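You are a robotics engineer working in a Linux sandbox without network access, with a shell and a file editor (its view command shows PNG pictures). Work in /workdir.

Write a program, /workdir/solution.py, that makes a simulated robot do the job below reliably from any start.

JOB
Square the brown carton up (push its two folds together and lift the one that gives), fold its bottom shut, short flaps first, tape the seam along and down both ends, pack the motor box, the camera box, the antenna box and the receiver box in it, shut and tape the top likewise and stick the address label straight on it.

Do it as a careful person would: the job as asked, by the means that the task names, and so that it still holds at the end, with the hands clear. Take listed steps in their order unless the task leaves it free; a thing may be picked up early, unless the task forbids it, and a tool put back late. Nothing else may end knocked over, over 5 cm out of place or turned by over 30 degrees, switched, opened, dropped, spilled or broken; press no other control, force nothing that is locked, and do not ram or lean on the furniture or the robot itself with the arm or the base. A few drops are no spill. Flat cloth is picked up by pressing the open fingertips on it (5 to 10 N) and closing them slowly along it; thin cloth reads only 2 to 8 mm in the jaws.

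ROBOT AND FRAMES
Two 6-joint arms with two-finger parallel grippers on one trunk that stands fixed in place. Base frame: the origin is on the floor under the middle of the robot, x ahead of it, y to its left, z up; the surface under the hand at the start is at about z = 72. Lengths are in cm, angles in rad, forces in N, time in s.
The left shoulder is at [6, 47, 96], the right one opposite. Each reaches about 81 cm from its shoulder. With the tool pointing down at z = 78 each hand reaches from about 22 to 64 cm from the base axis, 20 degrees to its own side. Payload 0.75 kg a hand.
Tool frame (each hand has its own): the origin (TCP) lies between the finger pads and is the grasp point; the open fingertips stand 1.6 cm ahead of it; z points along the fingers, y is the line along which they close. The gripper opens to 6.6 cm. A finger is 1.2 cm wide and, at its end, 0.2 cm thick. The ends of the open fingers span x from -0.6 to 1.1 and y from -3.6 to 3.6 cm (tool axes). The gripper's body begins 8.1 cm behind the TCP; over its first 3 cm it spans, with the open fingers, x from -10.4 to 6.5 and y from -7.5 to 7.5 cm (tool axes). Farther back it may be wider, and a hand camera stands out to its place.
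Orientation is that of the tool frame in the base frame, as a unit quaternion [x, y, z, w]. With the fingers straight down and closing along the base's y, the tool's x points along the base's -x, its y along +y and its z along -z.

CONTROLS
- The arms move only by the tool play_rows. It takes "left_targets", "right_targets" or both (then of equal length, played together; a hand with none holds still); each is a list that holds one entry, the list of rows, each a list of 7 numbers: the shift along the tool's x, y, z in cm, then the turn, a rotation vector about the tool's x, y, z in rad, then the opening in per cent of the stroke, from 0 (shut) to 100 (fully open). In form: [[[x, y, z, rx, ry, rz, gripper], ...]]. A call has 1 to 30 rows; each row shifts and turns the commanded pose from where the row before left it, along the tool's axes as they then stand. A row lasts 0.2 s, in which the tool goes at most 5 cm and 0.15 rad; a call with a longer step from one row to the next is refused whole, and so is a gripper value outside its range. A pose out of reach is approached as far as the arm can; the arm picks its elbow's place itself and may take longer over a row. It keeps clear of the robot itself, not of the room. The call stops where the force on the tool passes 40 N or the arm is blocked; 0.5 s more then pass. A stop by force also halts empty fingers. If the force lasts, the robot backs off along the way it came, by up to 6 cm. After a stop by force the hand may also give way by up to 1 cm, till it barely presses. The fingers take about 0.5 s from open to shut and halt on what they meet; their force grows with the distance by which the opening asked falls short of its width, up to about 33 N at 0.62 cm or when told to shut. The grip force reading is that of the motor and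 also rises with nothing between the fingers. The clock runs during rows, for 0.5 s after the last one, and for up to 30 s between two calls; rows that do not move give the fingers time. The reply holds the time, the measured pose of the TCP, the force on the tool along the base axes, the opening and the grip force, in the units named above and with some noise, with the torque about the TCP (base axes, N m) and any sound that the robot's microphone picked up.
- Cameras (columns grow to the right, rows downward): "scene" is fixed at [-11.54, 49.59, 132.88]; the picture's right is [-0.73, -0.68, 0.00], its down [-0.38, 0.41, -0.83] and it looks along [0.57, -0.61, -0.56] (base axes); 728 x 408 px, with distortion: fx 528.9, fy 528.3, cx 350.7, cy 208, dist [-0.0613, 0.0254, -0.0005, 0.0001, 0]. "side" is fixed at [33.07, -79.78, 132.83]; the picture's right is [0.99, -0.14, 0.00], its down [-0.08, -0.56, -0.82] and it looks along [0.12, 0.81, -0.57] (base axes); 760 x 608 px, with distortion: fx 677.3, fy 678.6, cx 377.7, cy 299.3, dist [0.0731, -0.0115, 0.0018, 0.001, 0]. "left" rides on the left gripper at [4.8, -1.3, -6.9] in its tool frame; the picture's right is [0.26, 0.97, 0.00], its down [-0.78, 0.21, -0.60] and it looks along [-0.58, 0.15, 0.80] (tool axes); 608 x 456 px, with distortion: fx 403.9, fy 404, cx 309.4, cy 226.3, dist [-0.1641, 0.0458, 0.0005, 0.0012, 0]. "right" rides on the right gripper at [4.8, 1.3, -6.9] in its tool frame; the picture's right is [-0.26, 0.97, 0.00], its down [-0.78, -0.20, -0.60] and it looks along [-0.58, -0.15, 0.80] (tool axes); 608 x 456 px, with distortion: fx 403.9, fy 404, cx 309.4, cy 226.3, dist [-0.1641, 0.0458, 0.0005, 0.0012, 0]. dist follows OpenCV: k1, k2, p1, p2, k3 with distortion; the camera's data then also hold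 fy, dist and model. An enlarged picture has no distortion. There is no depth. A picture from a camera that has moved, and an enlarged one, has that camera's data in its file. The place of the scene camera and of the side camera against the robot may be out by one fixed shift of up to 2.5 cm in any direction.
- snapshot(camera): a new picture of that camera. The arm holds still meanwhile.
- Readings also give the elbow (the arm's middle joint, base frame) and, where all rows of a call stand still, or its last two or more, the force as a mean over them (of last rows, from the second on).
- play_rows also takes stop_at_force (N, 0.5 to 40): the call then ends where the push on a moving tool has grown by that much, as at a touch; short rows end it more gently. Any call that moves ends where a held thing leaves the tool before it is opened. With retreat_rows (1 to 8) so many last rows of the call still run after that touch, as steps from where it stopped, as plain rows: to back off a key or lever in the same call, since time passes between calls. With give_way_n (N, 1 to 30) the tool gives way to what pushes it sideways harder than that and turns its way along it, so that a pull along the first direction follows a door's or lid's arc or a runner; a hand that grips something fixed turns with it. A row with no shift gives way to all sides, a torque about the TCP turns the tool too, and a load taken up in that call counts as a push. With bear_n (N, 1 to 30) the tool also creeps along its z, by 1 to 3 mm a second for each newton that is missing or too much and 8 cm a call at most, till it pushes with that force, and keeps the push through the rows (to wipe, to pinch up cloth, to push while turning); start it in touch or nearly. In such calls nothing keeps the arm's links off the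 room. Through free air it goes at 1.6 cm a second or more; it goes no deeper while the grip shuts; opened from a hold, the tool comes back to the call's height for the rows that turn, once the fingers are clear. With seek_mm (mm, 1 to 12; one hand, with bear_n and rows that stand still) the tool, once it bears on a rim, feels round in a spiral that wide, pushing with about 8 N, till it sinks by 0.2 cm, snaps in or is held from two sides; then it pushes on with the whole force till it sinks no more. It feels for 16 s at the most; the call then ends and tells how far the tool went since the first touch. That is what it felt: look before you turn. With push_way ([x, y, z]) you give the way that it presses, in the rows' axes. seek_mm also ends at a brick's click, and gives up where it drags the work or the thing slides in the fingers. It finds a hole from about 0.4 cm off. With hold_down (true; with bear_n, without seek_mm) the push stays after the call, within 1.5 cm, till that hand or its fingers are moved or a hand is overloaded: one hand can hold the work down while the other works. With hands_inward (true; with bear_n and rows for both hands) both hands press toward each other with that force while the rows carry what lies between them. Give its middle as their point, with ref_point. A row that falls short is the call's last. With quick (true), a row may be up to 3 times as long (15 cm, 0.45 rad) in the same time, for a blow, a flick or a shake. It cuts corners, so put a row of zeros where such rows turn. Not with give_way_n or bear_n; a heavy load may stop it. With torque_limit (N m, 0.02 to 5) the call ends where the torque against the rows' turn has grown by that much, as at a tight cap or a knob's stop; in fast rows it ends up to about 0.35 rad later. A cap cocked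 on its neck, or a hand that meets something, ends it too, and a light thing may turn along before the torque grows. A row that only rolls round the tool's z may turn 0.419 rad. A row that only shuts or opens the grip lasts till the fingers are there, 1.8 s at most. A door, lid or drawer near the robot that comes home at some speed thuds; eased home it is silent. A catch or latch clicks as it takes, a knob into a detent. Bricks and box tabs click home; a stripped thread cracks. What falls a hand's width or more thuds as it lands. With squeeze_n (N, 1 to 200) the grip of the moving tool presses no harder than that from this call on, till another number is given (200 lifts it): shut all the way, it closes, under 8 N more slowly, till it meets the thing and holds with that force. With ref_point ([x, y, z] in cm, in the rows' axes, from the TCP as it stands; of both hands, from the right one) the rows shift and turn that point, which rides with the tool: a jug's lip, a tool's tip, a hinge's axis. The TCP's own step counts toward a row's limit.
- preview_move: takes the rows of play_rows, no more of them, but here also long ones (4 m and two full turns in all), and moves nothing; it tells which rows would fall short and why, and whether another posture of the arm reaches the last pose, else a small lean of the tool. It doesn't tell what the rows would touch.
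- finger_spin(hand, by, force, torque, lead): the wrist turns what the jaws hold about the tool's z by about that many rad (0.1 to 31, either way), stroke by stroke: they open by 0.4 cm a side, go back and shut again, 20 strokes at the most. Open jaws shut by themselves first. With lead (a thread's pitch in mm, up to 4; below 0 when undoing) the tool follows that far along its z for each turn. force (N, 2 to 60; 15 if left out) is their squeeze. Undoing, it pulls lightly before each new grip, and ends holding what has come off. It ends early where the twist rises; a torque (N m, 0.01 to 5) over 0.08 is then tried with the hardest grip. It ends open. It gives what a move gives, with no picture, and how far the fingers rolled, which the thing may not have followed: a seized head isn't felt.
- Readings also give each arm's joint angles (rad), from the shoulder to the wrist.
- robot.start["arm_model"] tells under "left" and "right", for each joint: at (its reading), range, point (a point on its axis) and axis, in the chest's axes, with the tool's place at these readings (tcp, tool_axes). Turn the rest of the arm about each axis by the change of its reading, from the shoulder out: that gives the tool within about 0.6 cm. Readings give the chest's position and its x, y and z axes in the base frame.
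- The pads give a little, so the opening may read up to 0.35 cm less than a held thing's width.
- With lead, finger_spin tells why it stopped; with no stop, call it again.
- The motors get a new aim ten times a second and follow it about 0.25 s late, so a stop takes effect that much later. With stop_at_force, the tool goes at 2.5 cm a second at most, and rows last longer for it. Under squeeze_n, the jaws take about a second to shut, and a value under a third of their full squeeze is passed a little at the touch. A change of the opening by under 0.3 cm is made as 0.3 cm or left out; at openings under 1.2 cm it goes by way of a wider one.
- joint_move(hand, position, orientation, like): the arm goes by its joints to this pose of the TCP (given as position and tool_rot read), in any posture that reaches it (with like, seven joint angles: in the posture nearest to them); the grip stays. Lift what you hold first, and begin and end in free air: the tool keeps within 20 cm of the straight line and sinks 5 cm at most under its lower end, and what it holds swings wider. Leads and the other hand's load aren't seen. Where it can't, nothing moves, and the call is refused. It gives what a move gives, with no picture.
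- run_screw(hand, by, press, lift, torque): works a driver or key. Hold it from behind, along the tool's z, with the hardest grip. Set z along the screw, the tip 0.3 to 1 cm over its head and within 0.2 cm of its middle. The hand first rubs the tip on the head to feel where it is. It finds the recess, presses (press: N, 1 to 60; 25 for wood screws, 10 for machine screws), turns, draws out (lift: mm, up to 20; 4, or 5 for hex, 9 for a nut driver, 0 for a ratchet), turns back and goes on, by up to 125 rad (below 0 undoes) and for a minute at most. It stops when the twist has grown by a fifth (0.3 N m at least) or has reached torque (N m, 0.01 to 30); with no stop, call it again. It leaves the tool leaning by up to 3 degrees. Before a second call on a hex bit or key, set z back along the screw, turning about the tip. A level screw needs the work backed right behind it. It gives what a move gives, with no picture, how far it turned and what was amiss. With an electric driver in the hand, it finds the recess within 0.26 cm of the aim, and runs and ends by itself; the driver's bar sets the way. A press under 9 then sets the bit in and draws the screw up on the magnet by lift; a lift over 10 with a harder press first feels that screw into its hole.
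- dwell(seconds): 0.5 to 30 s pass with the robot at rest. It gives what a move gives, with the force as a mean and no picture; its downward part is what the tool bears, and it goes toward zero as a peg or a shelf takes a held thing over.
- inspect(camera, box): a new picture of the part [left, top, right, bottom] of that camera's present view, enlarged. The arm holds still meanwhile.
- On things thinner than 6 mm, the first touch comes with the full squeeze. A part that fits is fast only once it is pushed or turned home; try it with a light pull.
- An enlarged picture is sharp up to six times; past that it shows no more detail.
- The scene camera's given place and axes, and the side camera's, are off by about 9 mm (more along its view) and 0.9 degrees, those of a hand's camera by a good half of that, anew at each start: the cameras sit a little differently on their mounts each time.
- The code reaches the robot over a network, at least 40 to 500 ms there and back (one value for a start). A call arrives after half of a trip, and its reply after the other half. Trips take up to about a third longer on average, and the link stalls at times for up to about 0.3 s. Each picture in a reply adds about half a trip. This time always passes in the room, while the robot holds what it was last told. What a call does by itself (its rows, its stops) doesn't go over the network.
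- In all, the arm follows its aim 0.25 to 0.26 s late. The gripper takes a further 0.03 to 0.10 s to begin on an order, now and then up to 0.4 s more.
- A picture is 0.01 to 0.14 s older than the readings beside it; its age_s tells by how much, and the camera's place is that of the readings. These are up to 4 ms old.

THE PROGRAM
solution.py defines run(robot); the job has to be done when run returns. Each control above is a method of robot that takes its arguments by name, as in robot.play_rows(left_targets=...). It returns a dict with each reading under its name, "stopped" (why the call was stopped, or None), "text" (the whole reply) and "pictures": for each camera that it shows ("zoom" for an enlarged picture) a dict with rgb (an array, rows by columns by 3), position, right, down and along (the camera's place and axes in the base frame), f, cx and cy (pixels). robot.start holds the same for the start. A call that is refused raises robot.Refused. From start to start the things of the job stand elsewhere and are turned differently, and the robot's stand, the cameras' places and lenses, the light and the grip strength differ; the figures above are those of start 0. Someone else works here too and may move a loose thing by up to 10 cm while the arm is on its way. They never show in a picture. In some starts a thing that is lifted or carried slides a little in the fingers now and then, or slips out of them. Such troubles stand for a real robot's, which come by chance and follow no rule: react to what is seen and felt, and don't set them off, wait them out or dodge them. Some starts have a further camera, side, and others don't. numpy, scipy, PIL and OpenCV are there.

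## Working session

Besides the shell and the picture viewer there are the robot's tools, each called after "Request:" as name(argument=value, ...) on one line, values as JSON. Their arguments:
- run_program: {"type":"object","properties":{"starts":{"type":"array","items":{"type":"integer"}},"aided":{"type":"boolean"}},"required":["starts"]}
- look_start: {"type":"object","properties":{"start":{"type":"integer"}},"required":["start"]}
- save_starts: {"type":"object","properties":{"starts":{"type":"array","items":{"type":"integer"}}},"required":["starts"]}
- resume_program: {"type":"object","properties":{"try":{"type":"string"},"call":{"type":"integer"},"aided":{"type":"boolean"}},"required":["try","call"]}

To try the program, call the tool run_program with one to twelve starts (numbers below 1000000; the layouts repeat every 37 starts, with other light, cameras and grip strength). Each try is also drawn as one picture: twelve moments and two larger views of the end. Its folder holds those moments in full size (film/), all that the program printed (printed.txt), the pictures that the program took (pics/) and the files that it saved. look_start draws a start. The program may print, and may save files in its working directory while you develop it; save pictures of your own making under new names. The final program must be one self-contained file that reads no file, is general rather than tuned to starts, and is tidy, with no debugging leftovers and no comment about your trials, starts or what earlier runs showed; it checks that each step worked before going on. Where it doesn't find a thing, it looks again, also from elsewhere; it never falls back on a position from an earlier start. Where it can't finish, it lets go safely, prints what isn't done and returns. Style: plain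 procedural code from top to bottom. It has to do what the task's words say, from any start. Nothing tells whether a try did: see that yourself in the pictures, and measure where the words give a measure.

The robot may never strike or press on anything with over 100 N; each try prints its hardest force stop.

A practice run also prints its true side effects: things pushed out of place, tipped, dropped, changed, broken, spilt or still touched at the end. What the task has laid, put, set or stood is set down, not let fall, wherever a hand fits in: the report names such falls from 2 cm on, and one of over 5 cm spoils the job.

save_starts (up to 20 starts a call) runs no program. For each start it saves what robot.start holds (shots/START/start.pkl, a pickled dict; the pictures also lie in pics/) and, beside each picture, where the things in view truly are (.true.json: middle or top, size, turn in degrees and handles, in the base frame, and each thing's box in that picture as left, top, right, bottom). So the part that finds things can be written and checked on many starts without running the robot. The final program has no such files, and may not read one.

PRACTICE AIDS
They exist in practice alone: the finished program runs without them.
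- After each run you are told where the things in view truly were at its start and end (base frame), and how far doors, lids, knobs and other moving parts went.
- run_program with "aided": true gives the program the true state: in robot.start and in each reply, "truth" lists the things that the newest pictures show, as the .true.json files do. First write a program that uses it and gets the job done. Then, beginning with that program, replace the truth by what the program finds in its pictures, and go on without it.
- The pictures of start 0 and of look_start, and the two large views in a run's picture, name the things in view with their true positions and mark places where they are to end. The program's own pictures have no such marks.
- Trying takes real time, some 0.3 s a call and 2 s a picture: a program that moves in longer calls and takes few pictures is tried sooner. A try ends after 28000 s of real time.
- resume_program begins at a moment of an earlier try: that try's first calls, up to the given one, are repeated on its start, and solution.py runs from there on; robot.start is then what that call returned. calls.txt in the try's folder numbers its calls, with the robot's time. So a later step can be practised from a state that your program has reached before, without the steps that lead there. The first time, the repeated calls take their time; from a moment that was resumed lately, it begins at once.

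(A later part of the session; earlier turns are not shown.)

```bash
cd /workdir && wc -l src/*.py && cat dev/m7.py && python3 dev/mock.py 0 2>&1 | tail -30; tail -20 /tmp/mock/log.txt
```

```text
  507 src/1_core.py
  257 src/2_sight.py
  166 src/3_things.py
   74 src/4_find.py
  136 src/5_boxes.py
  203 src/6_square.py
  114 src/7_turn.py
  111 src/8_flaps.py
  154 src/9_tape.py
   76 src/9a_pack.py
  146 src/9b_label.py
   88 src/9c_job.py
 2032 total
def main(robot):
    _connect(Spy(robot)); DEV['step']='gun'
    if MOCK:
        t=pickle.load(open('/workdir/dev/guns.pkl','rb'))[int(__import__('sys').argv[1])]; JOB['gun']=t
    else: look_round()
    JOB['gun home']=JOB['gun']; checkpoint('looked'); see('start') if 'red tape gun' in DEV['T'] else 0
    for z in (90,82.5):
        take_gun(); see('lifted'); u=-Y; top=vec(39,-10,z)
        reach({'right':at(*roller_pose(top+24*u+5*Z,u,10))}); see('measure'); picture('right')
        if z==90:
            tip,tool=aim('right')
            for a in (18,-18):
                go('right',tool=tool@turn(Y,a)); go('right',tool=tool); see('tilted %d'%a); picture('right')
        lay_gun_down(); see('laid')
CHECKPOINT looked call 0 t=0.0 real=0
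Traceback (most recent call last):
  File "/workdir/solution.py", line 2136, in run
    try: main(robot)
         ~~~~^^^^^^^
  File "/workdir/solution.py", line 2213, in main
    go('right',tool=tool@turn(Y,a)); go('right',tool=tool); see('tilted %d'%a); picture('right')
    ~~^^^^^^^^^^^^^^^^^^^^^^^^^^^^^
  File "/workdir/solution.py", line 417, in go
    move({hand: at(*target, **named)}, speed=speed, swing=swing)
    ~~~~^^^^^^^^^^^^^^^^^^^^^^^^^^^^^^^^^^^^^^^^^^^^^^^^^^^^^^^^
  File "/workdir/solution.py", line 412, in move
    raise Trouble("a straight move leaves the arm's reach")
<run_path>.Trouble: a straight move leaves the arm's reach

", line 2213, in main
    go('right',tool=tool@turn(Y,a)); go('right',tool=tool); see('tilted %d'%a); picture('right')
    ~~^^^^^^^^^^^^^^^^^^^^^^^^^^^^^
  File "/workdir/solution.py", line 417, in go
    move({hand: at(*target, **named)}, speed=speed, swing=swing)
    ~~~~^^^^^^^^^^^^^^^^^^^^^^^^^^^^^^^^^^^^^^^^^^^^^^^^^^^^^^^^
  File "/workdir/solution.py", line 412, in move
    raise Trouble("a straight move leaves the arm's reach")
<run_path>.Trouble: a straight move leaves the arm's reach

END gun t 22.7 calls 9 real 0
MOCK OK 9 calls 22.7 s
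CHECKPOINT looked call 0 t=0.0 real=0
Traceback (most recent call last):
  File "/workdir/solution.py", line 2136, in run
    try: main(robot)
         ~~~~^^^^^^^
  File "/workdir/solution.py", line 2213, in main
    go('right',tool=tool@turn(Y,a)); go('right',tool=tool); see('tilted %d'%a); picture('right')
    ~~^^^^^^^^^^^^^^^^^^^^^^^^^^^^^
  File "/workdir/solution.py", line 417, in go
    move({hand: at(*target, **named)}, speed=speed, swing=swing)
    ~~~~^^^^^^^^^^^^^^^^^^^^^^^^^^^^^^^^^^^^^^^^^^^^^^^^^^^^^^^^
  File "/workdir/solution.py", line 412, in move
    raise Trouble("a straight move leaves the arm's reach")
<run_path>.Trouble: a straight move leaves the arm's reach
```

```bash
cd /workdir && cat src/9_tape.py
```

```text
# ---------------------------------------------------------------- taping

GRASP, NOSE, ROLLER = vec(-8.2, -1.6, -0.3), vec(15.4, -1.6, -2.4), vec(14.4, -5.05, 0)
PAD, SWIVEL = 1.1, 4


def locate_gun():
    middle = JOB["gun"][0]
    return locate("tape gun", lambda views, radius: find_gun(views, middle, radius), ["right"], middle, 36)


def gun_arc(place, angle, swivel=SWIVEL):
    """The hand on the handle while the gun stands on its nose at an angle; the gun swivels between the pads.

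    While it is still low, a gun that lies far away slides to where the arm can stand it upright.
    """
    axes = turn(Z, place[1])
    nose = place[0] + axes @ NOSE
    nose = nose - axes[:, 0] * min(angle / 28, 1) * max(0, norm((nose - shoulder("right"))[:2]) - 52)
    tool = axes @ turn(Y, -swivel * angle / 90) @ frame(-Z, Y)
    return nose + axes @ turn(Y, angle) @ (GRASP - NOSE), tool


def gun_hover(place):
    return gun_arc(place, 90)[0] + 5 * Z - 3 * heading(place[1])


def hung_gun(swivel, slide):
    """The gun's origin and axes in the tool's axes; at a swivel of 0 it is in line with the fingers."""
    axes = turn(Y, swivel) @ np.column_stack([Z, Y, -X])
    return vec(0.2, 0, -PAD) - axes @ (GRASP + vec(slide, 0, PAD)), axes


def note_gun(swivel, slide):
    origin, axes = hung_gun(swivel, slide)
    load = np.vstack([middle + skin(-half, half, 2) @ axes.T for middle, _, half in gun_parts(origin, axes)])
    ARM["right"].update(load=load, holds=("gun",), point=origin + axes @ ROLLER)
    JOB["hung"] = swivel, slide


def take_gun():
    """Take the gun by its handle and lift it till it hangs from the fingers."""
    views = locate_gun()
    tip, tool = gun_arc(JOB["gun"], 0)
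    reach({"right": at(tip + 7 * Z, tool, 4.5)})
    seen = JOB["gun"][0]
    if not find_gun(views + [picture("right")], seen, 3) or norm(JOB["gun"][0] - seen) > 2:
        raise Trouble("the tape gun is no longer where it was")
    tip, tool = gun_arc(JOB["gun"], 0)
    go("right", tip + 3.5 * Z, tool)
    settle("right")
    go("right", tip, speed=1.2)
    grip("right", 0, 4)
    check_gun()
    note_gun(SWIVEL, 0)
    WORLD.pop("gun", None)
    move(*[{"right": at(*gun_arc(JOB["gun"], angle), push=-4 * Z * (angle > 50))} for angle in range(10, 91, 10)], speed=1.5)
    see('stood')
    move({"right": at(push=NONE)}, {"right": at(gun_hover(JOB["gun"]))}, speed=1.5)
    check_gun()


def measure_gun():
    """See by its roll of tape how the gun hangs between the fingers."""
    check_gun()
    ARM["right"]["load"] = None
    view, (tip, tool) = picture("right"), pose("right")
    view["hidden"] |= cv2.resize(cv2.dilate((tint(view, "red") > 0).astype(np.uint8), np.ones((3, 3), np.uint8)), view["hidden"].shape[::-1]) > 0

    def model(swivel, slide):
        origin, axes = hung_gun(swivel, slide)
        return gun_layers(tip + tool @ origin, tool @ axes)[1:]

    hung, quality = fit([view], model, [(-12, 0), (0, 0)], (3, 0.5))
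    print('   hung', hung, quality)
    note_gun(hung[0] if quality > 0.5 else -11, 0)
    if quality <= 0.5:
        raise Trouble("the tape gun does not hang as it should")


def check_gun():
    if not 1.5 < width("right") < 3:
        raise Trouble("the right hand does not hold the tape gun")


def lay_gun_down():
    """Stand the gun on its nose where it came from and lower its handle."""
    home, (swivel, slide) = JOB["gun home"], JOB["hung"]
    tip, tool = gun_arc(home, 90, swivel)
    reach({"right": at(gun_hover(home), tool)})
    move({"right": at(tip + 2 * Z)}, speed=1.5); see('landing')
    arc = [(angle, *gun_arc(home, angle, swivel)) for angle in range(90, -1, -10)]
    move(*[{"right": at(tip - slide * sin(angle) * Z, tool, push=-3 * Z * (angle > 50))} for angle, tip, tool in arc], speed=1.3)
    release("right", 4.5)
    shift("right", 8 * Z)
    JOB["gun"], WORLD["gun"] = home, gun_parts(home[0], turn(Z, home[1]))


def roller_pose(point, u, lean):
    """The right hand's pose that puts the middle of the roller at a point, with the gun leaning along u."""
    axes = turn(np.cross(Z, u), lean) @ np.column_stack([-Z, -u, np.cross(Z, u)])
    tool = axes @ hung_gun(*JOB["hung"])[1].T
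    return point - tool @ ARM["right"]["point"], tool


def run_tape(top, u):
    """Roll tape from the middle of the seam over the right end and down it, and cut it off."""
    def roller(along, rise, lean, push=NONE):
        return {"right": at(*roller_pose(top + along * u + rise * Z, u, lean), push=push)}

    reach(roller(24, 5, 10))
    measure_gun()
    move(roller(6, 5, 25), roller(-2, 3, 25))
    settle("right")
    move(*[roller(-2, 0.6, 25, -4 * Z)] * 2, speed=0.5); see('down')
    tip, tool = pose("right")
    note_gun(JOB["hung"][0], ((top - tip - tool @ ARM["right"]["point"])[2] + 1.2) / cos(25)); print('  slide',JOB['hung'])
    move(roller(-2, 1.2, 25, -7 * Z))
    move(roller(9, 1.2, 33, -7 * Z), speed=0.8); see('edge')
    move(roller(11, 1.1, 38, -3 * Z), speed=0.8, swing=0.06)
    move(roller(13.2, 0.5, 46), speed=0.8, swing=0.06)
    move(roller(14, -1.8, 60), speed=0.8, swing=0.06); see('c3')
    move(roller(12.5, -2, 62, -5 * u), speed=0.8, swing=0.06)
    move(roller(12.5, -6, 66, -6 * u), speed=0.6); see('tab')
    move(*[roller(12.5 + out, -6, lean, -3 * u) for out, lean in ((0, 50), (0.05, 40), (0.5, 30))], speed=1.2, swing=0.06)
    move(roller(22, -6, 30), speed=0.8); see('off')
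    move(roller(22, 3, 20))


def shows_tape(top, u, view):
    """Whether the right half of the seam and the end below it differ in colour from the card on both sides."""
    v, colours = np.cross(Z, u), shade(view)[..., :2]
    colours[view["hidden"][::2, ::2]] = np.nan
    for middle, way in [(top + along * u, u) for along in (0, 5, 9)] + [(top + LENGTH / 2 * u - 2.8 * Z, 0.7 * Z)]:
        patch = middle + np.stack(np.meshgrid(*[np.linspace(-1, 1, 7)] * 2), -1) @ (way, v)
        pixels = [(project(view, patch + across * v) / 2).astype(np.float32) for across in (0, -5.3, 5.3)]
        strip, *sides = (np.median(cv2.remap(colours, where, None, cv2.INTER_NEAREST, borderValue=(np.nan,) * 2), axis=(0, 1)) for where in pixels)
        contrasts = [norm(strip - side) for side in sides if np.isfinite(strip - side).all()]
        print('   contrast', np.round(contrasts, 2))
        if min(contrasts, default=0) < 0.045:
            return False
    return (view["eye"] - top) @ u > LENGTH / 2 + 6


def tape_half():
    """Tape the right half of the seam and down the right end."""
    middle, u = centre_carton(*FLAPS)
    top = middle + 5.5 * Z
    hold_flaps(top, u)
    take_gun()
    run_tape(top, u)
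    lift_off("left", 5 * Z)
    lay_gun_down()
    locate("tape", lambda views, _: shows_tape(top, u, views[0]), ["right"], top + 6 * u, 34, u)
```

```bash
cd /workdir && cat src/1_core.py
```

```text
"""Put up a flat carton, tape its bottom, pack four boxes, tape its top and label it.

Lengths are in cm and forces in N. A hand's pose is (place of the fingertips, tool axes as columns).
On the carton, u runs along the seam toward the right hand and v across it, away from the robot.
"""
import itertools
import re
from functools import partial

import cv2
import numpy as np
from scipy.optimize import least_squares, minimize
from scipy.spatial import cKDTree
from scipy.spatial.transform import Rotation

HANDS = ("left", "right")
OTHER = {"left": "right", "right": "left"}
SIDE = {"left": -1.0, "right": 1.0}
X, Y, Z = np.eye(3)
NONE = np.zeros(3)

TABLE = 72.0
DECK, DECK_FRONT = 83.3, 20.0
OPEN, TIP = 6.6, 1.6
UPPER_ARM, FOREARM, HAND_LENGTH, KINK = 30.58, 30.0, 21.58, 0.1962
LOWEST = np.array([-1.5, -1.815, 0.035, -3.054, -1.833, -3.054])
HIGHEST = np.array([1.8, 1.222, 3.107, 3.054, 2.199, 3.054])
STIFFNESS = np.array([66, 250, 290, 25, 100, 5]) * 100.0
FRICTION = np.array([0.0015, 0.0115, 0.0095, 0.004, 0.005, 0.003])
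FLANGE = np.array([[0.0, 0, 1], [0, 1, 0], [-1, 0, 0]])
REST = np.array([0.25, -0.35, 1.9, 0.0, 1.3, 0.25])

LINK = {}    # the robot and its last reply
ARM = {}     # for each hand: its aim, its calibration and what it holds
WORLD = {}   # for each thing: the blocks (middle, axes, half sizes) that the arms keep clear of
JOB = {}     # where the things were last seen and how far the work has got


class Trouble(Exception):
    """A step did not go as planned."""


# ---------------------------------------------------------------- geometry

def vec(*values):
    return np.array(values, float)


def unit(v):
    return v / np.linalg.norm(v)


def norm(v):
    return float(np.linalg.norm(v))


def sin(degrees):
    return np.sin(np.radians(degrees))


def cos(degrees):
    return np.cos(np.radians(degrees))


def heading(degrees):
    return vec(cos(degrees), sin(degrees), 0)


def bearing(v):
    return float(np.degrees(np.arctan2(v[1], v[0])))


def wrap(degrees, period=360):
    return (degrees + period / 2) % period - period / 2


def turn(axis, degrees):
    return cv2.Rodrigues(unit(axis) * np.radians(degrees))[0]


def turn_of(axes):
    return Rotation.from_matrix(axes).as_rotvec()


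def frame(along, closing):
    """Tool axes with the fingers pointing `along` and closing about the way of `closing`."""
    z = unit(along)
    y = unit(closing - z * (closing @ z))
    return np.column_stack([np.cross(y, z), y, z])


def block(middle, axes, size):
    return np.asarray(middle, float), axes, np.asarray(size, float) / 2


def corners(part):
    middle, axes, half = part
    return middle + (np.array(list(itertools.product((-1, 1), repeat=3))) * half) @ axes.T


def skin(low, high, step=1.3):
    """Points on the faces of an upright block."""
    lines = [np.linspace(a, b, int((b - a) / step) + 2) for a, b in zip(low, high)]
    points = np.stack(np.meshgrid(*lines), -1).reshape(-1, 3)
    return points[(np.isclose(points, low) | np.isclose(points, high)).any(1)]


def distance(points, part):
    middle, axes, half = part
    beyond = np.abs((points - middle) @ axes) - half
    return np.linalg.norm(np.maximum(beyond, 0), axis=-1) + np.minimum(beyond.max(-1), 0)


# ---------------------------------------------------------------- the arms

def shoulder(hand):
    return vec(6, -47 * SIDE[hand], 96)


def about(axis, angle):
    return cv2.Rodrigues(axis * angle)[0]


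def chain(hand, q):
    """The fingertips, the tool's axes, and a point and the axis of each joint."""
    s, base = SIDE[hand], shoulder(hand)
    waist = about(Z, s * q[0])
    elbow = base + waist @ about(Y, q[1] + KINK) @ Z * UPPER_ARM
    forearm = waist @ about(Y, q[1] + q[2] - np.pi / 2)
    wrist = elbow + FOREARM * forearm[:, 0]
    rolled = forearm @ about(X, s * q[3])
    flange = rolled @ about(Y, q[4]) @ about(X, s * q[5])
    points = np.array([base, base, elbow, wrist, wrist, wrist])
    axes = np.array([s * Z, waist[:, 1], waist[:, 1], s * forearm[:, 0], rolled[:, 1], s * flange[:, 0]])
    return wrist + HAND_LENGTH * flange[:, 0], flange @ FLANGE, points, axes


def forward(hand, q):
    return chain(hand, q)[:2]


def levers(hand, q, point=NONE):
    """How a point of the tool moves and how the tool turns with each joint."""
    tip, tool, points, axes = chain(hand, q)
    return np.cross(axes, tip + tool @ point - points).T, axes.T


def inverse(hand, tip, tool, near=None):
    """Joint angles for a pose, or None where it lies out of reach or past a joint's limit."""
    s = SIDE[hand]
    wrist = tip - HAND_LENGTH * tool[:, 2] - shoulder(hand)
    reach, radius = norm(wrist), np.hypot(wrist[0], wrist[1])
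    if not 10 < reach < UPPER_ARM + FOREARM - 0.4:
        return None
    waist = np.arctan2(wrist[1], wrist[0])
    lift = np.arctan2(radius, wrist[2]) - np.arccos((UPPER_ARM**2 + reach**2 - FOREARM**2) / (2 * UPPER_ARM * reach))
    dip = np.arctan2(UPPER_ARM * np.cos(lift) - wrist[2], radius - UPPER_ARM * np.sin(lift))
    m = (about(Z, waist) @ about(Y, dip)).T @ tool @ FLANGE.T
    q = vec(s * waist, lift - KINK, dip - lift + KINK + np.pi / 2, s * np.arctan2(m[1, 0], -m[2, 0]),
            np.arccos(np.clip(m[0, 0], -1, 1)), s * np.arctan2(m[0, 1], m[0, 2]))
    jumps = near is not None and np.abs(q - near).max() > 1.2
    return None if jumps or (q < LOWEST + 0.05).any() or (q > HIGHEST - 0.05).any() else q


def ease(hand, q):
    """How far a posture stays from the limits of reach, of the joints and of a straight wrist."""
    stretch = UPPER_ARM + FOREARM - norm(chain(hand, q)[2][3] - shoulder(hand))
    return min((q - LOWEST).min(), (HIGHEST - q).min(), q[4] - 0.1, stretch / 10)


def effort(q0, q1):
    return norm((q1 - q0) * (1, 1, 1, 0.4, 0.4, 0.25))


def read_pose(hand):
    reply = LINK["reply"]
    tool = Rotation.from_quat(reply[hand + "_tool_rot"]).as_matrix()
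    return np.array(reply[hand + "_position"]) + TIP * tool[:, 2], tool


def read_joints(hand):
    return np.array(LINK["reply"][hand + "_joint angles"])[[0, 1, 3, 4, 5, 6]]


def joints(hand):
    return read_joints(hand) + ARM[hand]["offset"]


def pose(hand):
    return forward(hand, joints(hand))


def aim(hand):
    return forward(hand, ARM[hand]["q"])


def width(hand):
    return LINK["reply"][hand + "_width"]


def lag(hand):
    return ARM[hand]["q"] - joints(hand)


def busy(hand):
    return ARM[hand]["load"] is not None or ARM[hand]["push"].any()


def connect(robot):
    LINK.update(robot=robot, reply=robot.start, heard=[])
    WORLD["table"] = [block((0, 0, TABLE - 20), np.eye(3), (400, 400, 40))]
    WORLD["deck"] = [block((DECK_FRONT - 25, 0, DECK - 10), np.eye(3), (50, 130, 20))]
    for hand in HANDS:
        ARM[hand] = dict(offset=np.zeros(6), mount=np.zeros(6), bias=np.zeros(6), friction=FRICTION.copy(), trails=[],
                         opening=min(width(hand), OPEN), load=None, holds=None, point=NONE)
        anchor(hand)


def anchor(hand):
    """After a stop the robot takes the measured pose for its aim; follow suit."""
    ARM[hand].update(sent=read_pose(hand), q=joints(hand), way=np.zeros(6), trim=np.zeros(6), push=NONE)


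# ---------------------------------------------------------------- keeping clear

def hand_shape(hand, opening):
    """The convex parts of a hand as points in the tool's axes, from the fingertips."""
    fingers = [np.array([(x * min(0.55 + 0.33 * d, 2.9), s * (opening / 2 + y), -d)
                         for d in np.arange(0, 9.4, 0.77) for x in (-1, 0, 1) for y in (0.05 * d, min(0.2 + 0.4 * d, 2.55))])
               for s in (-1, 1)]
    lens = 1.3 * SIDE[hand]
    return fingers + [skin((-2, -7.5, -11.9), (2, 7.5, -9.3), 1.6), skin((3.5, lens - 1.2, -10.6), (6.5, lens + 1.2, -8.9)),
                      skin((-12, -2.3, -15.6), (-6.5, 2.3, -10.9), 1.9), skin((-4.3, -3, -23), (2, 3, -11), 2.5)]


SHAPES = {}
LIMB = skin((-2.5, -2.8, -3), (2.5, 2.8, 30), 3)


def body(hand, q, opening):
    """The convex parts of an arm, with what it holds, as points in the base frame."""
    key = hand, round(opening * 4) / 4
    if key not in SHAPES:
        SHAPES[key] = hand_shape(*key)
    tip, tool, points, axes = chain(hand, q)
    load = ARM[hand]["load"]
    parts = [tip + part @ tool.T for part in SHAPES[key]] + [points[2] + LIMB @ frame(points[3] - points[2], axes[1]).T]
    return parts if load is None else parts + [tip + load @ tool.T]


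def gap(points, but=()):
    """The least distance from points to the table, the robot's deck and the things, but for those named."""
    parts = [part for name, parts in WORLD.items() if name not in but for part in parts]
    return min(distance(points, part).min() for part in parts)


def room(hand, q, opening, but=()):
    return gap(np.vstack(body(hand, q, opening)), but)


def above(tip, tool, rise):
    """A pose on the way out from a pose: half upward, half backward."""
    return tip + rise * unit(Z - tool[:, 2]), tool


def clearance(hand, poses, opening, but):
    """The least room that a hand has in some poses; far below zero where it cannot take one of them."""
    qs = [inverse(hand, tip, tool) for tip, tool in poses]
    if any(q is None or ease(hand, q) < 0.06 for q in qs) or np.abs(np.diff(qs, axis=0)).max(initial=0) > 1:
        return -99.0
    if min(part[:, 2].min() for part in body(hand, qs[0], opening)[2:]) < TABLE + 0.7:
        return -99.0
    return min(room(hand, q, opening, (*but, "table")) for q in qs)


def apart(qs, openings):
    left, right = (np.vstack(body(hand, qs[hand], openings[hand])) for hand in HANDS)
    return min(cKDTree(left).query(right, distance_upper_bound=9)[0].min(), 9)


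def between(hand, q0, q1, step=4.4, swing=0.13):
    """Postures on the way from q0 to q1, with no more than one row between any two."""
    count = 1
    while True:
        qs = [q0 + (q1 - q0) * k / count for k in range(count + 1)]
        poses = [forward(hand, q) for q in qs]
        worst = max(max(norm(a[0] - b[0]) / step, norm(a[1] - b[1]) / 1.414 / swing) for a, b in zip(poses, poses[1:]))
        if worst <= 1:
            return qs[1:]
        count = int(count * worst) + 1


def detours(hand, q):
    """Postures that lie above a posture, or back from it."""
    tip, tool = forward(hand, q)
    home = unit((shoulder(hand) - tip) * (1, 1, 0))
    shifts = [7 * Z, 5 * Z - 6 * tool[:, 2], 14 * Z, 12 * Z + 10 * home, 22 * Z + 8 * home]
    found = [inverse(hand, tip + shift, tool, q) for shift in shifts]
    return [q] + [other for other in found if other is not None]


def route(hand, goal, opening, around=None):
    """A free way from the present aim to a posture; `around` is where the other arm stands, if it counts."""
    start, other = ARM[hand]["q"], OTHER[hand]
    wide = max(opening, ARM[hand]["opening"])

    def clearance(q):
        gap = 9 if around is None else apart({hand: q, other: around[0]}, {hand: wide, other: around[1]})
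        return min(room(hand, q, wide), gap - 1)

    ends = [(forward(hand, q)[0], clearance(q) - 0.4) for q in (start, goal)]
    legs = {}

    def free(q):
        tip = forward(hand, q)[0]
        return clearance(q) >= min([2.2] + [gap + 0.2 * norm(tip - place) for place, gap in ends])

    def leg(a, b):
        key = a.tobytes(), b.tobytes()
        if key not in legs:
            qs = between(hand, a, b) if norm(a - b) > 1e-6 else []
            legs[key] = qs if all(free(q) for q in qs[1::2] + qs[::2]) else None
        return legs[key]

    ways = []
    for a, b in itertools.product(detours(hand, start), detours(hand, goal)):
        high = (a + b) / 2 - vec(0, 0.45, 0.1, 0, 0, 0)
        ways += [[start, a, b, goal], [start, a, high, b, goal], [start, a, REST, b, goal]]
    for way in sorted(ways, key=lambda way: sum(map(effort, way, way[1:]))):
        if all(leg(a, b) is not None for a, b in zip(way, way[1:])):
            return [q for a, b in zip(way, way[1:]) for q in leg(a, b)] or [goal]
    return None


# ---------------------------------------------------------------- moving

def row(hand, q, opening, push):
    """The next row of play_rows, led ahead by the joints' friction and by the force that is wanted."""
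    arm = ARM[hand]
    arm["way"] = np.clip(arm["way"] + (q - arm["q"]) / 0.002, -1, 1)
    lead = arm["bias"] + arm["trim"] + arm["friction"] * arm["way"] + levers(hand, q, arm["point"])[0].T @ push / STIFFNESS
    tip, tool = forward(hand, q - arm["offset"] + lead)
    was_tip, was_tool = arm["sent"]
    shift = was_tool.T @ (tip - TIP * tool[:, 2] - was_tip + TIP * was_tool[:, 2])
    swing = turn_of(was_tool.T @ tool)
    share = min(1, 4.95 / max(norm(shift), 1e-6), 0.149 / max(norm(swing), 1e-6))
    tool = was_tool @ cv2.Rodrigues(share * swing)[0]
    tip = was_tip - TIP * was_tool[:, 2] + was_tool @ shift * share + TIP * tool[:, 2]
    arm.update(q=q, opening=opening, push=push, sent=(tip, tool))
    return [float(x) for x in (*share * shift, *share * swing, np.clip(opening / OPEN, 0, 1) * 100)]


def play(tracks):
    """Play lists of (joint angles, opening, force) for one or both hands."""
    count = max(len(track) for track in tracks.values())
    tracks = {hand: tracks.get(hand) or [(ARM[hand]["q"], ARM[hand]["opening"], ARM[hand]["push"])] for hand in HANDS}
    done = repeats = 0
    while done < count:
        steps = range(done, min(done + 30, count))
        rows = {hand + "_targets": [[row(hand, *track[min(k, len(track) - 1)]) for k in steps]] for hand, track in tracks.items()}
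        reply = LINK["reply"] = LINK["robot"].play_rows(**rows)
        LINK["heard"] += [line for line in reply["text"].split("\n") if line.startswith("heard")]
        short = [hand for hand in HANDS if any(key.startswith(hand + " hand out of reach") for key in reply)]
        for hand in HANDS if reply["stopped"] else short:
            anchor(hand)
        if short:
            raise Trouble(f"the {short[0]} hand fell short of its way")
        if not reply["stopped"]:
            done += len(steps)
            continue
        carrying = any(ARM[hand]["load"] is not None and hand in reply["stopped"] for hand in HANDS)
        at = re.search(r"row (\d+)", reply["stopped"])
        repeats += 1
        if "held thing" not in reply["stopped"] or carrying or not at or repeats > 5:
            raise Trouble(reply["stopped"])
        done += int(at[1]) - 1


def straight(hand, q, targets, counts):
    """Rows along straight lines through targets (tip, tool, opening, force), or None where one is out of reach."""
    track = []
    for (tip0, tool0, _, push0), (tip1, tool1, opening, push1), count in zip(targets, targets[1:], counts):
        swing = turn_of(tool0.T @ tool1)
        for k in np.arange(1, count + 1) / count:
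            q = inverse(hand, tip0 + (tip1 - tip0) * k, tool0 @ cv2.Rodrigues(swing * k)[0], q)
            if q is None:
                return None
            track.append((q, opening, push0 + (push1 - push0) * k))
    return track


def at(tip=None, tool=None, opening=None, push=None):
    """A target; what is left out stays as it is."""
    return tip, tool, opening, push


def move(*stages, speed=3.0, swing=0.11):
    """Go straight through stages, each a target for one or both hands, at so many cm and rad a row."""
    hands = [hand for hand in HANDS if any(hand in stage for stage in stages)]
    targets = {hand: [(*aim(hand), ARM[hand]["opening"], ARM[hand]["push"])] for hand in hands}
    counts = []
    for stage in stages:
        most = 0
        for hand in hands:
            old = targets[hand][-1]
            new = tuple(was if wanted is None else wanted for was, wanted in zip(old, stage.get(hand, at())))
            targets[hand].append(new)
            most = max(most, norm(new[0] - old[0]) / speed, norm(turn_of(old[1].T @ new[1])) / swing, norm(new[3] - old[3]) / 3)
        counts.append(int(most) + 1)
    tracks = {hand: straight(hand, ARM[hand]["q"], targets[hand], counts) for hand in hands}
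    if any(track is None for track in tracks.values()):
        raise Trouble("a straight move leaves the arm's reach")
    play(tracks)


def go(hand, *target, speed=3.0, swing=0.11, **named):
    move({hand: at(*target, **named)}, speed=speed, swing=swing)


def shift(hand, by, **named):
    go(hand, aim(hand)[0] + by, **named)


def grip(hand, opening, rows=3):
    move(*[{hand: at(opening=opening)}] * rows)


def release(hand, opening):
    ARM[hand].update(load=None, holds=None, point=NONE)
    grip(hand, opening)


def learn(hand):
    """Update the model of how far each joint trails its command, from a move in free air."""
    arm = ARM[hand]
    trail = lag(hand) + arm["bias"] + arm["friction"] * arm["way"]
    arm["trails"] = arm["trails"][-39:] + [(arm["way"].copy(), trail)]
    ways, trails = (np.array(column) for column in zip(*arm["trails"]))
    for j in range(6):
        good = (np.abs(ways[:, j]) > 0.99) & (np.abs(trails[:, j]) < 0.06)
        terms = np.vstack([np.column_stack([np.ones(good.sum()), ways[good, j]]), 0.8 * np.eye(2)])
        bias, friction = np.linalg.lstsq(terms, np.r_[trails[good, j], 0, 0.8 * FRICTION[j]], rcond=None)[0]
        arm["bias"][j], arm["friction"][j] = bias, max(friction, 0.4 * FRICTION[j])


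def travel(goals):
    """Bring hands through free air to postures; goals maps a hand to (joint angles, opening)."""
    if any(q is None for q, _ in goals.values()):
        raise Trouble("a pose is out of reach")
    now = {hand: (ARM[hand]["q"], ARM[hand]["opening"]) for hand in HANDS}
    plans = []
    if len(goals) == 2:
        ways = {hand: route(hand, *goals[hand]) for hand in HANDS}
        if all(ways.values()):
            need = min([3.5] + [apart(*({hand: end[hand][i] for hand in HANDS} for i in (0, 1))) - 0.5 for end in (now, goals)])
            openings = {hand: goals[hand][1] for hand in HANDS}
            steps = range(max(len(way) for way in ways.values()))
            if all(apart({hand: way[min(k, len(way) - 1)] for hand, way in ways.items()}, openings) >= need for k in steps):
                plans = [ways]
    for order in itertools.permutations(goals):
        if not plans:
            places = dict(now)
            for hand in order:
                plans.append({hand: route(hand, *goals[hand], places[OTHER[hand]])})
                places[hand] = goals[hand]
            plans = plans if all(way for plan in plans for way in plan.values()) else []
    if not plans:
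        raise Trouble("no free way for the arms")
    for ways in plans:
        tracks = {}
        for hand, way in ways.items():
            ARM[hand]["trim"] = np.zeros(6)
            before = way[-2] if len(way) > 1 else ARM[hand]["q"]
            tracks[hand] = [(q, goals[hand][1], NONE) for q in way[:-1] + [0.3 * before + 0.7 * way[-1], way[-1]]]
        play(tracks)
        for hand in ways:
            if norm(pose(hand)[0] - aim(hand)[0]) > 4:
                anchor(hand)
                raise Trouble(f"the {hand} hand did not get where it was sent")
            if ARM[hand]["load"] is None:
                learn(hand)


def reach(targets):
    """Travel to targets (tip, tool, opening)."""
    travel({hand: (inverse(hand, tip, tool), ARM[hand]["opening"] if opening is None else opening)
            for hand, (tip, tool, opening, _) in targets.items()})


def settle(*hands, within=0.2):
    """In free air, trim the commands till the hands stand where they are meant to."""
    for _ in range(3):
        tracks = {}
        for hand in hands:
            arm, error = ARM[hand], lag(hand)
            reaches = levers(hand, arm["q"], arm["point"])[0]
            if norm(reaches @ error) > within or np.abs(error).max() > 0.025:
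                matters = (np.linalg.norm(reaches, axis=0) * np.abs(error) > within / 3) | (np.abs(error) > 0.012)
                arm["trim"] = np.clip(arm["trim"] + 0.85 * error * matters, -0.07, 0.07)
                back = matters & (error * arm["way"] < 0)
                arm["way"] = np.where(back, 0.6 * np.sign(error), arm["way"])
                tracks[hand] = [(arm["q"], arm["opening"], arm["push"])]
        if not tracks:
            return
        play(tracks)
```

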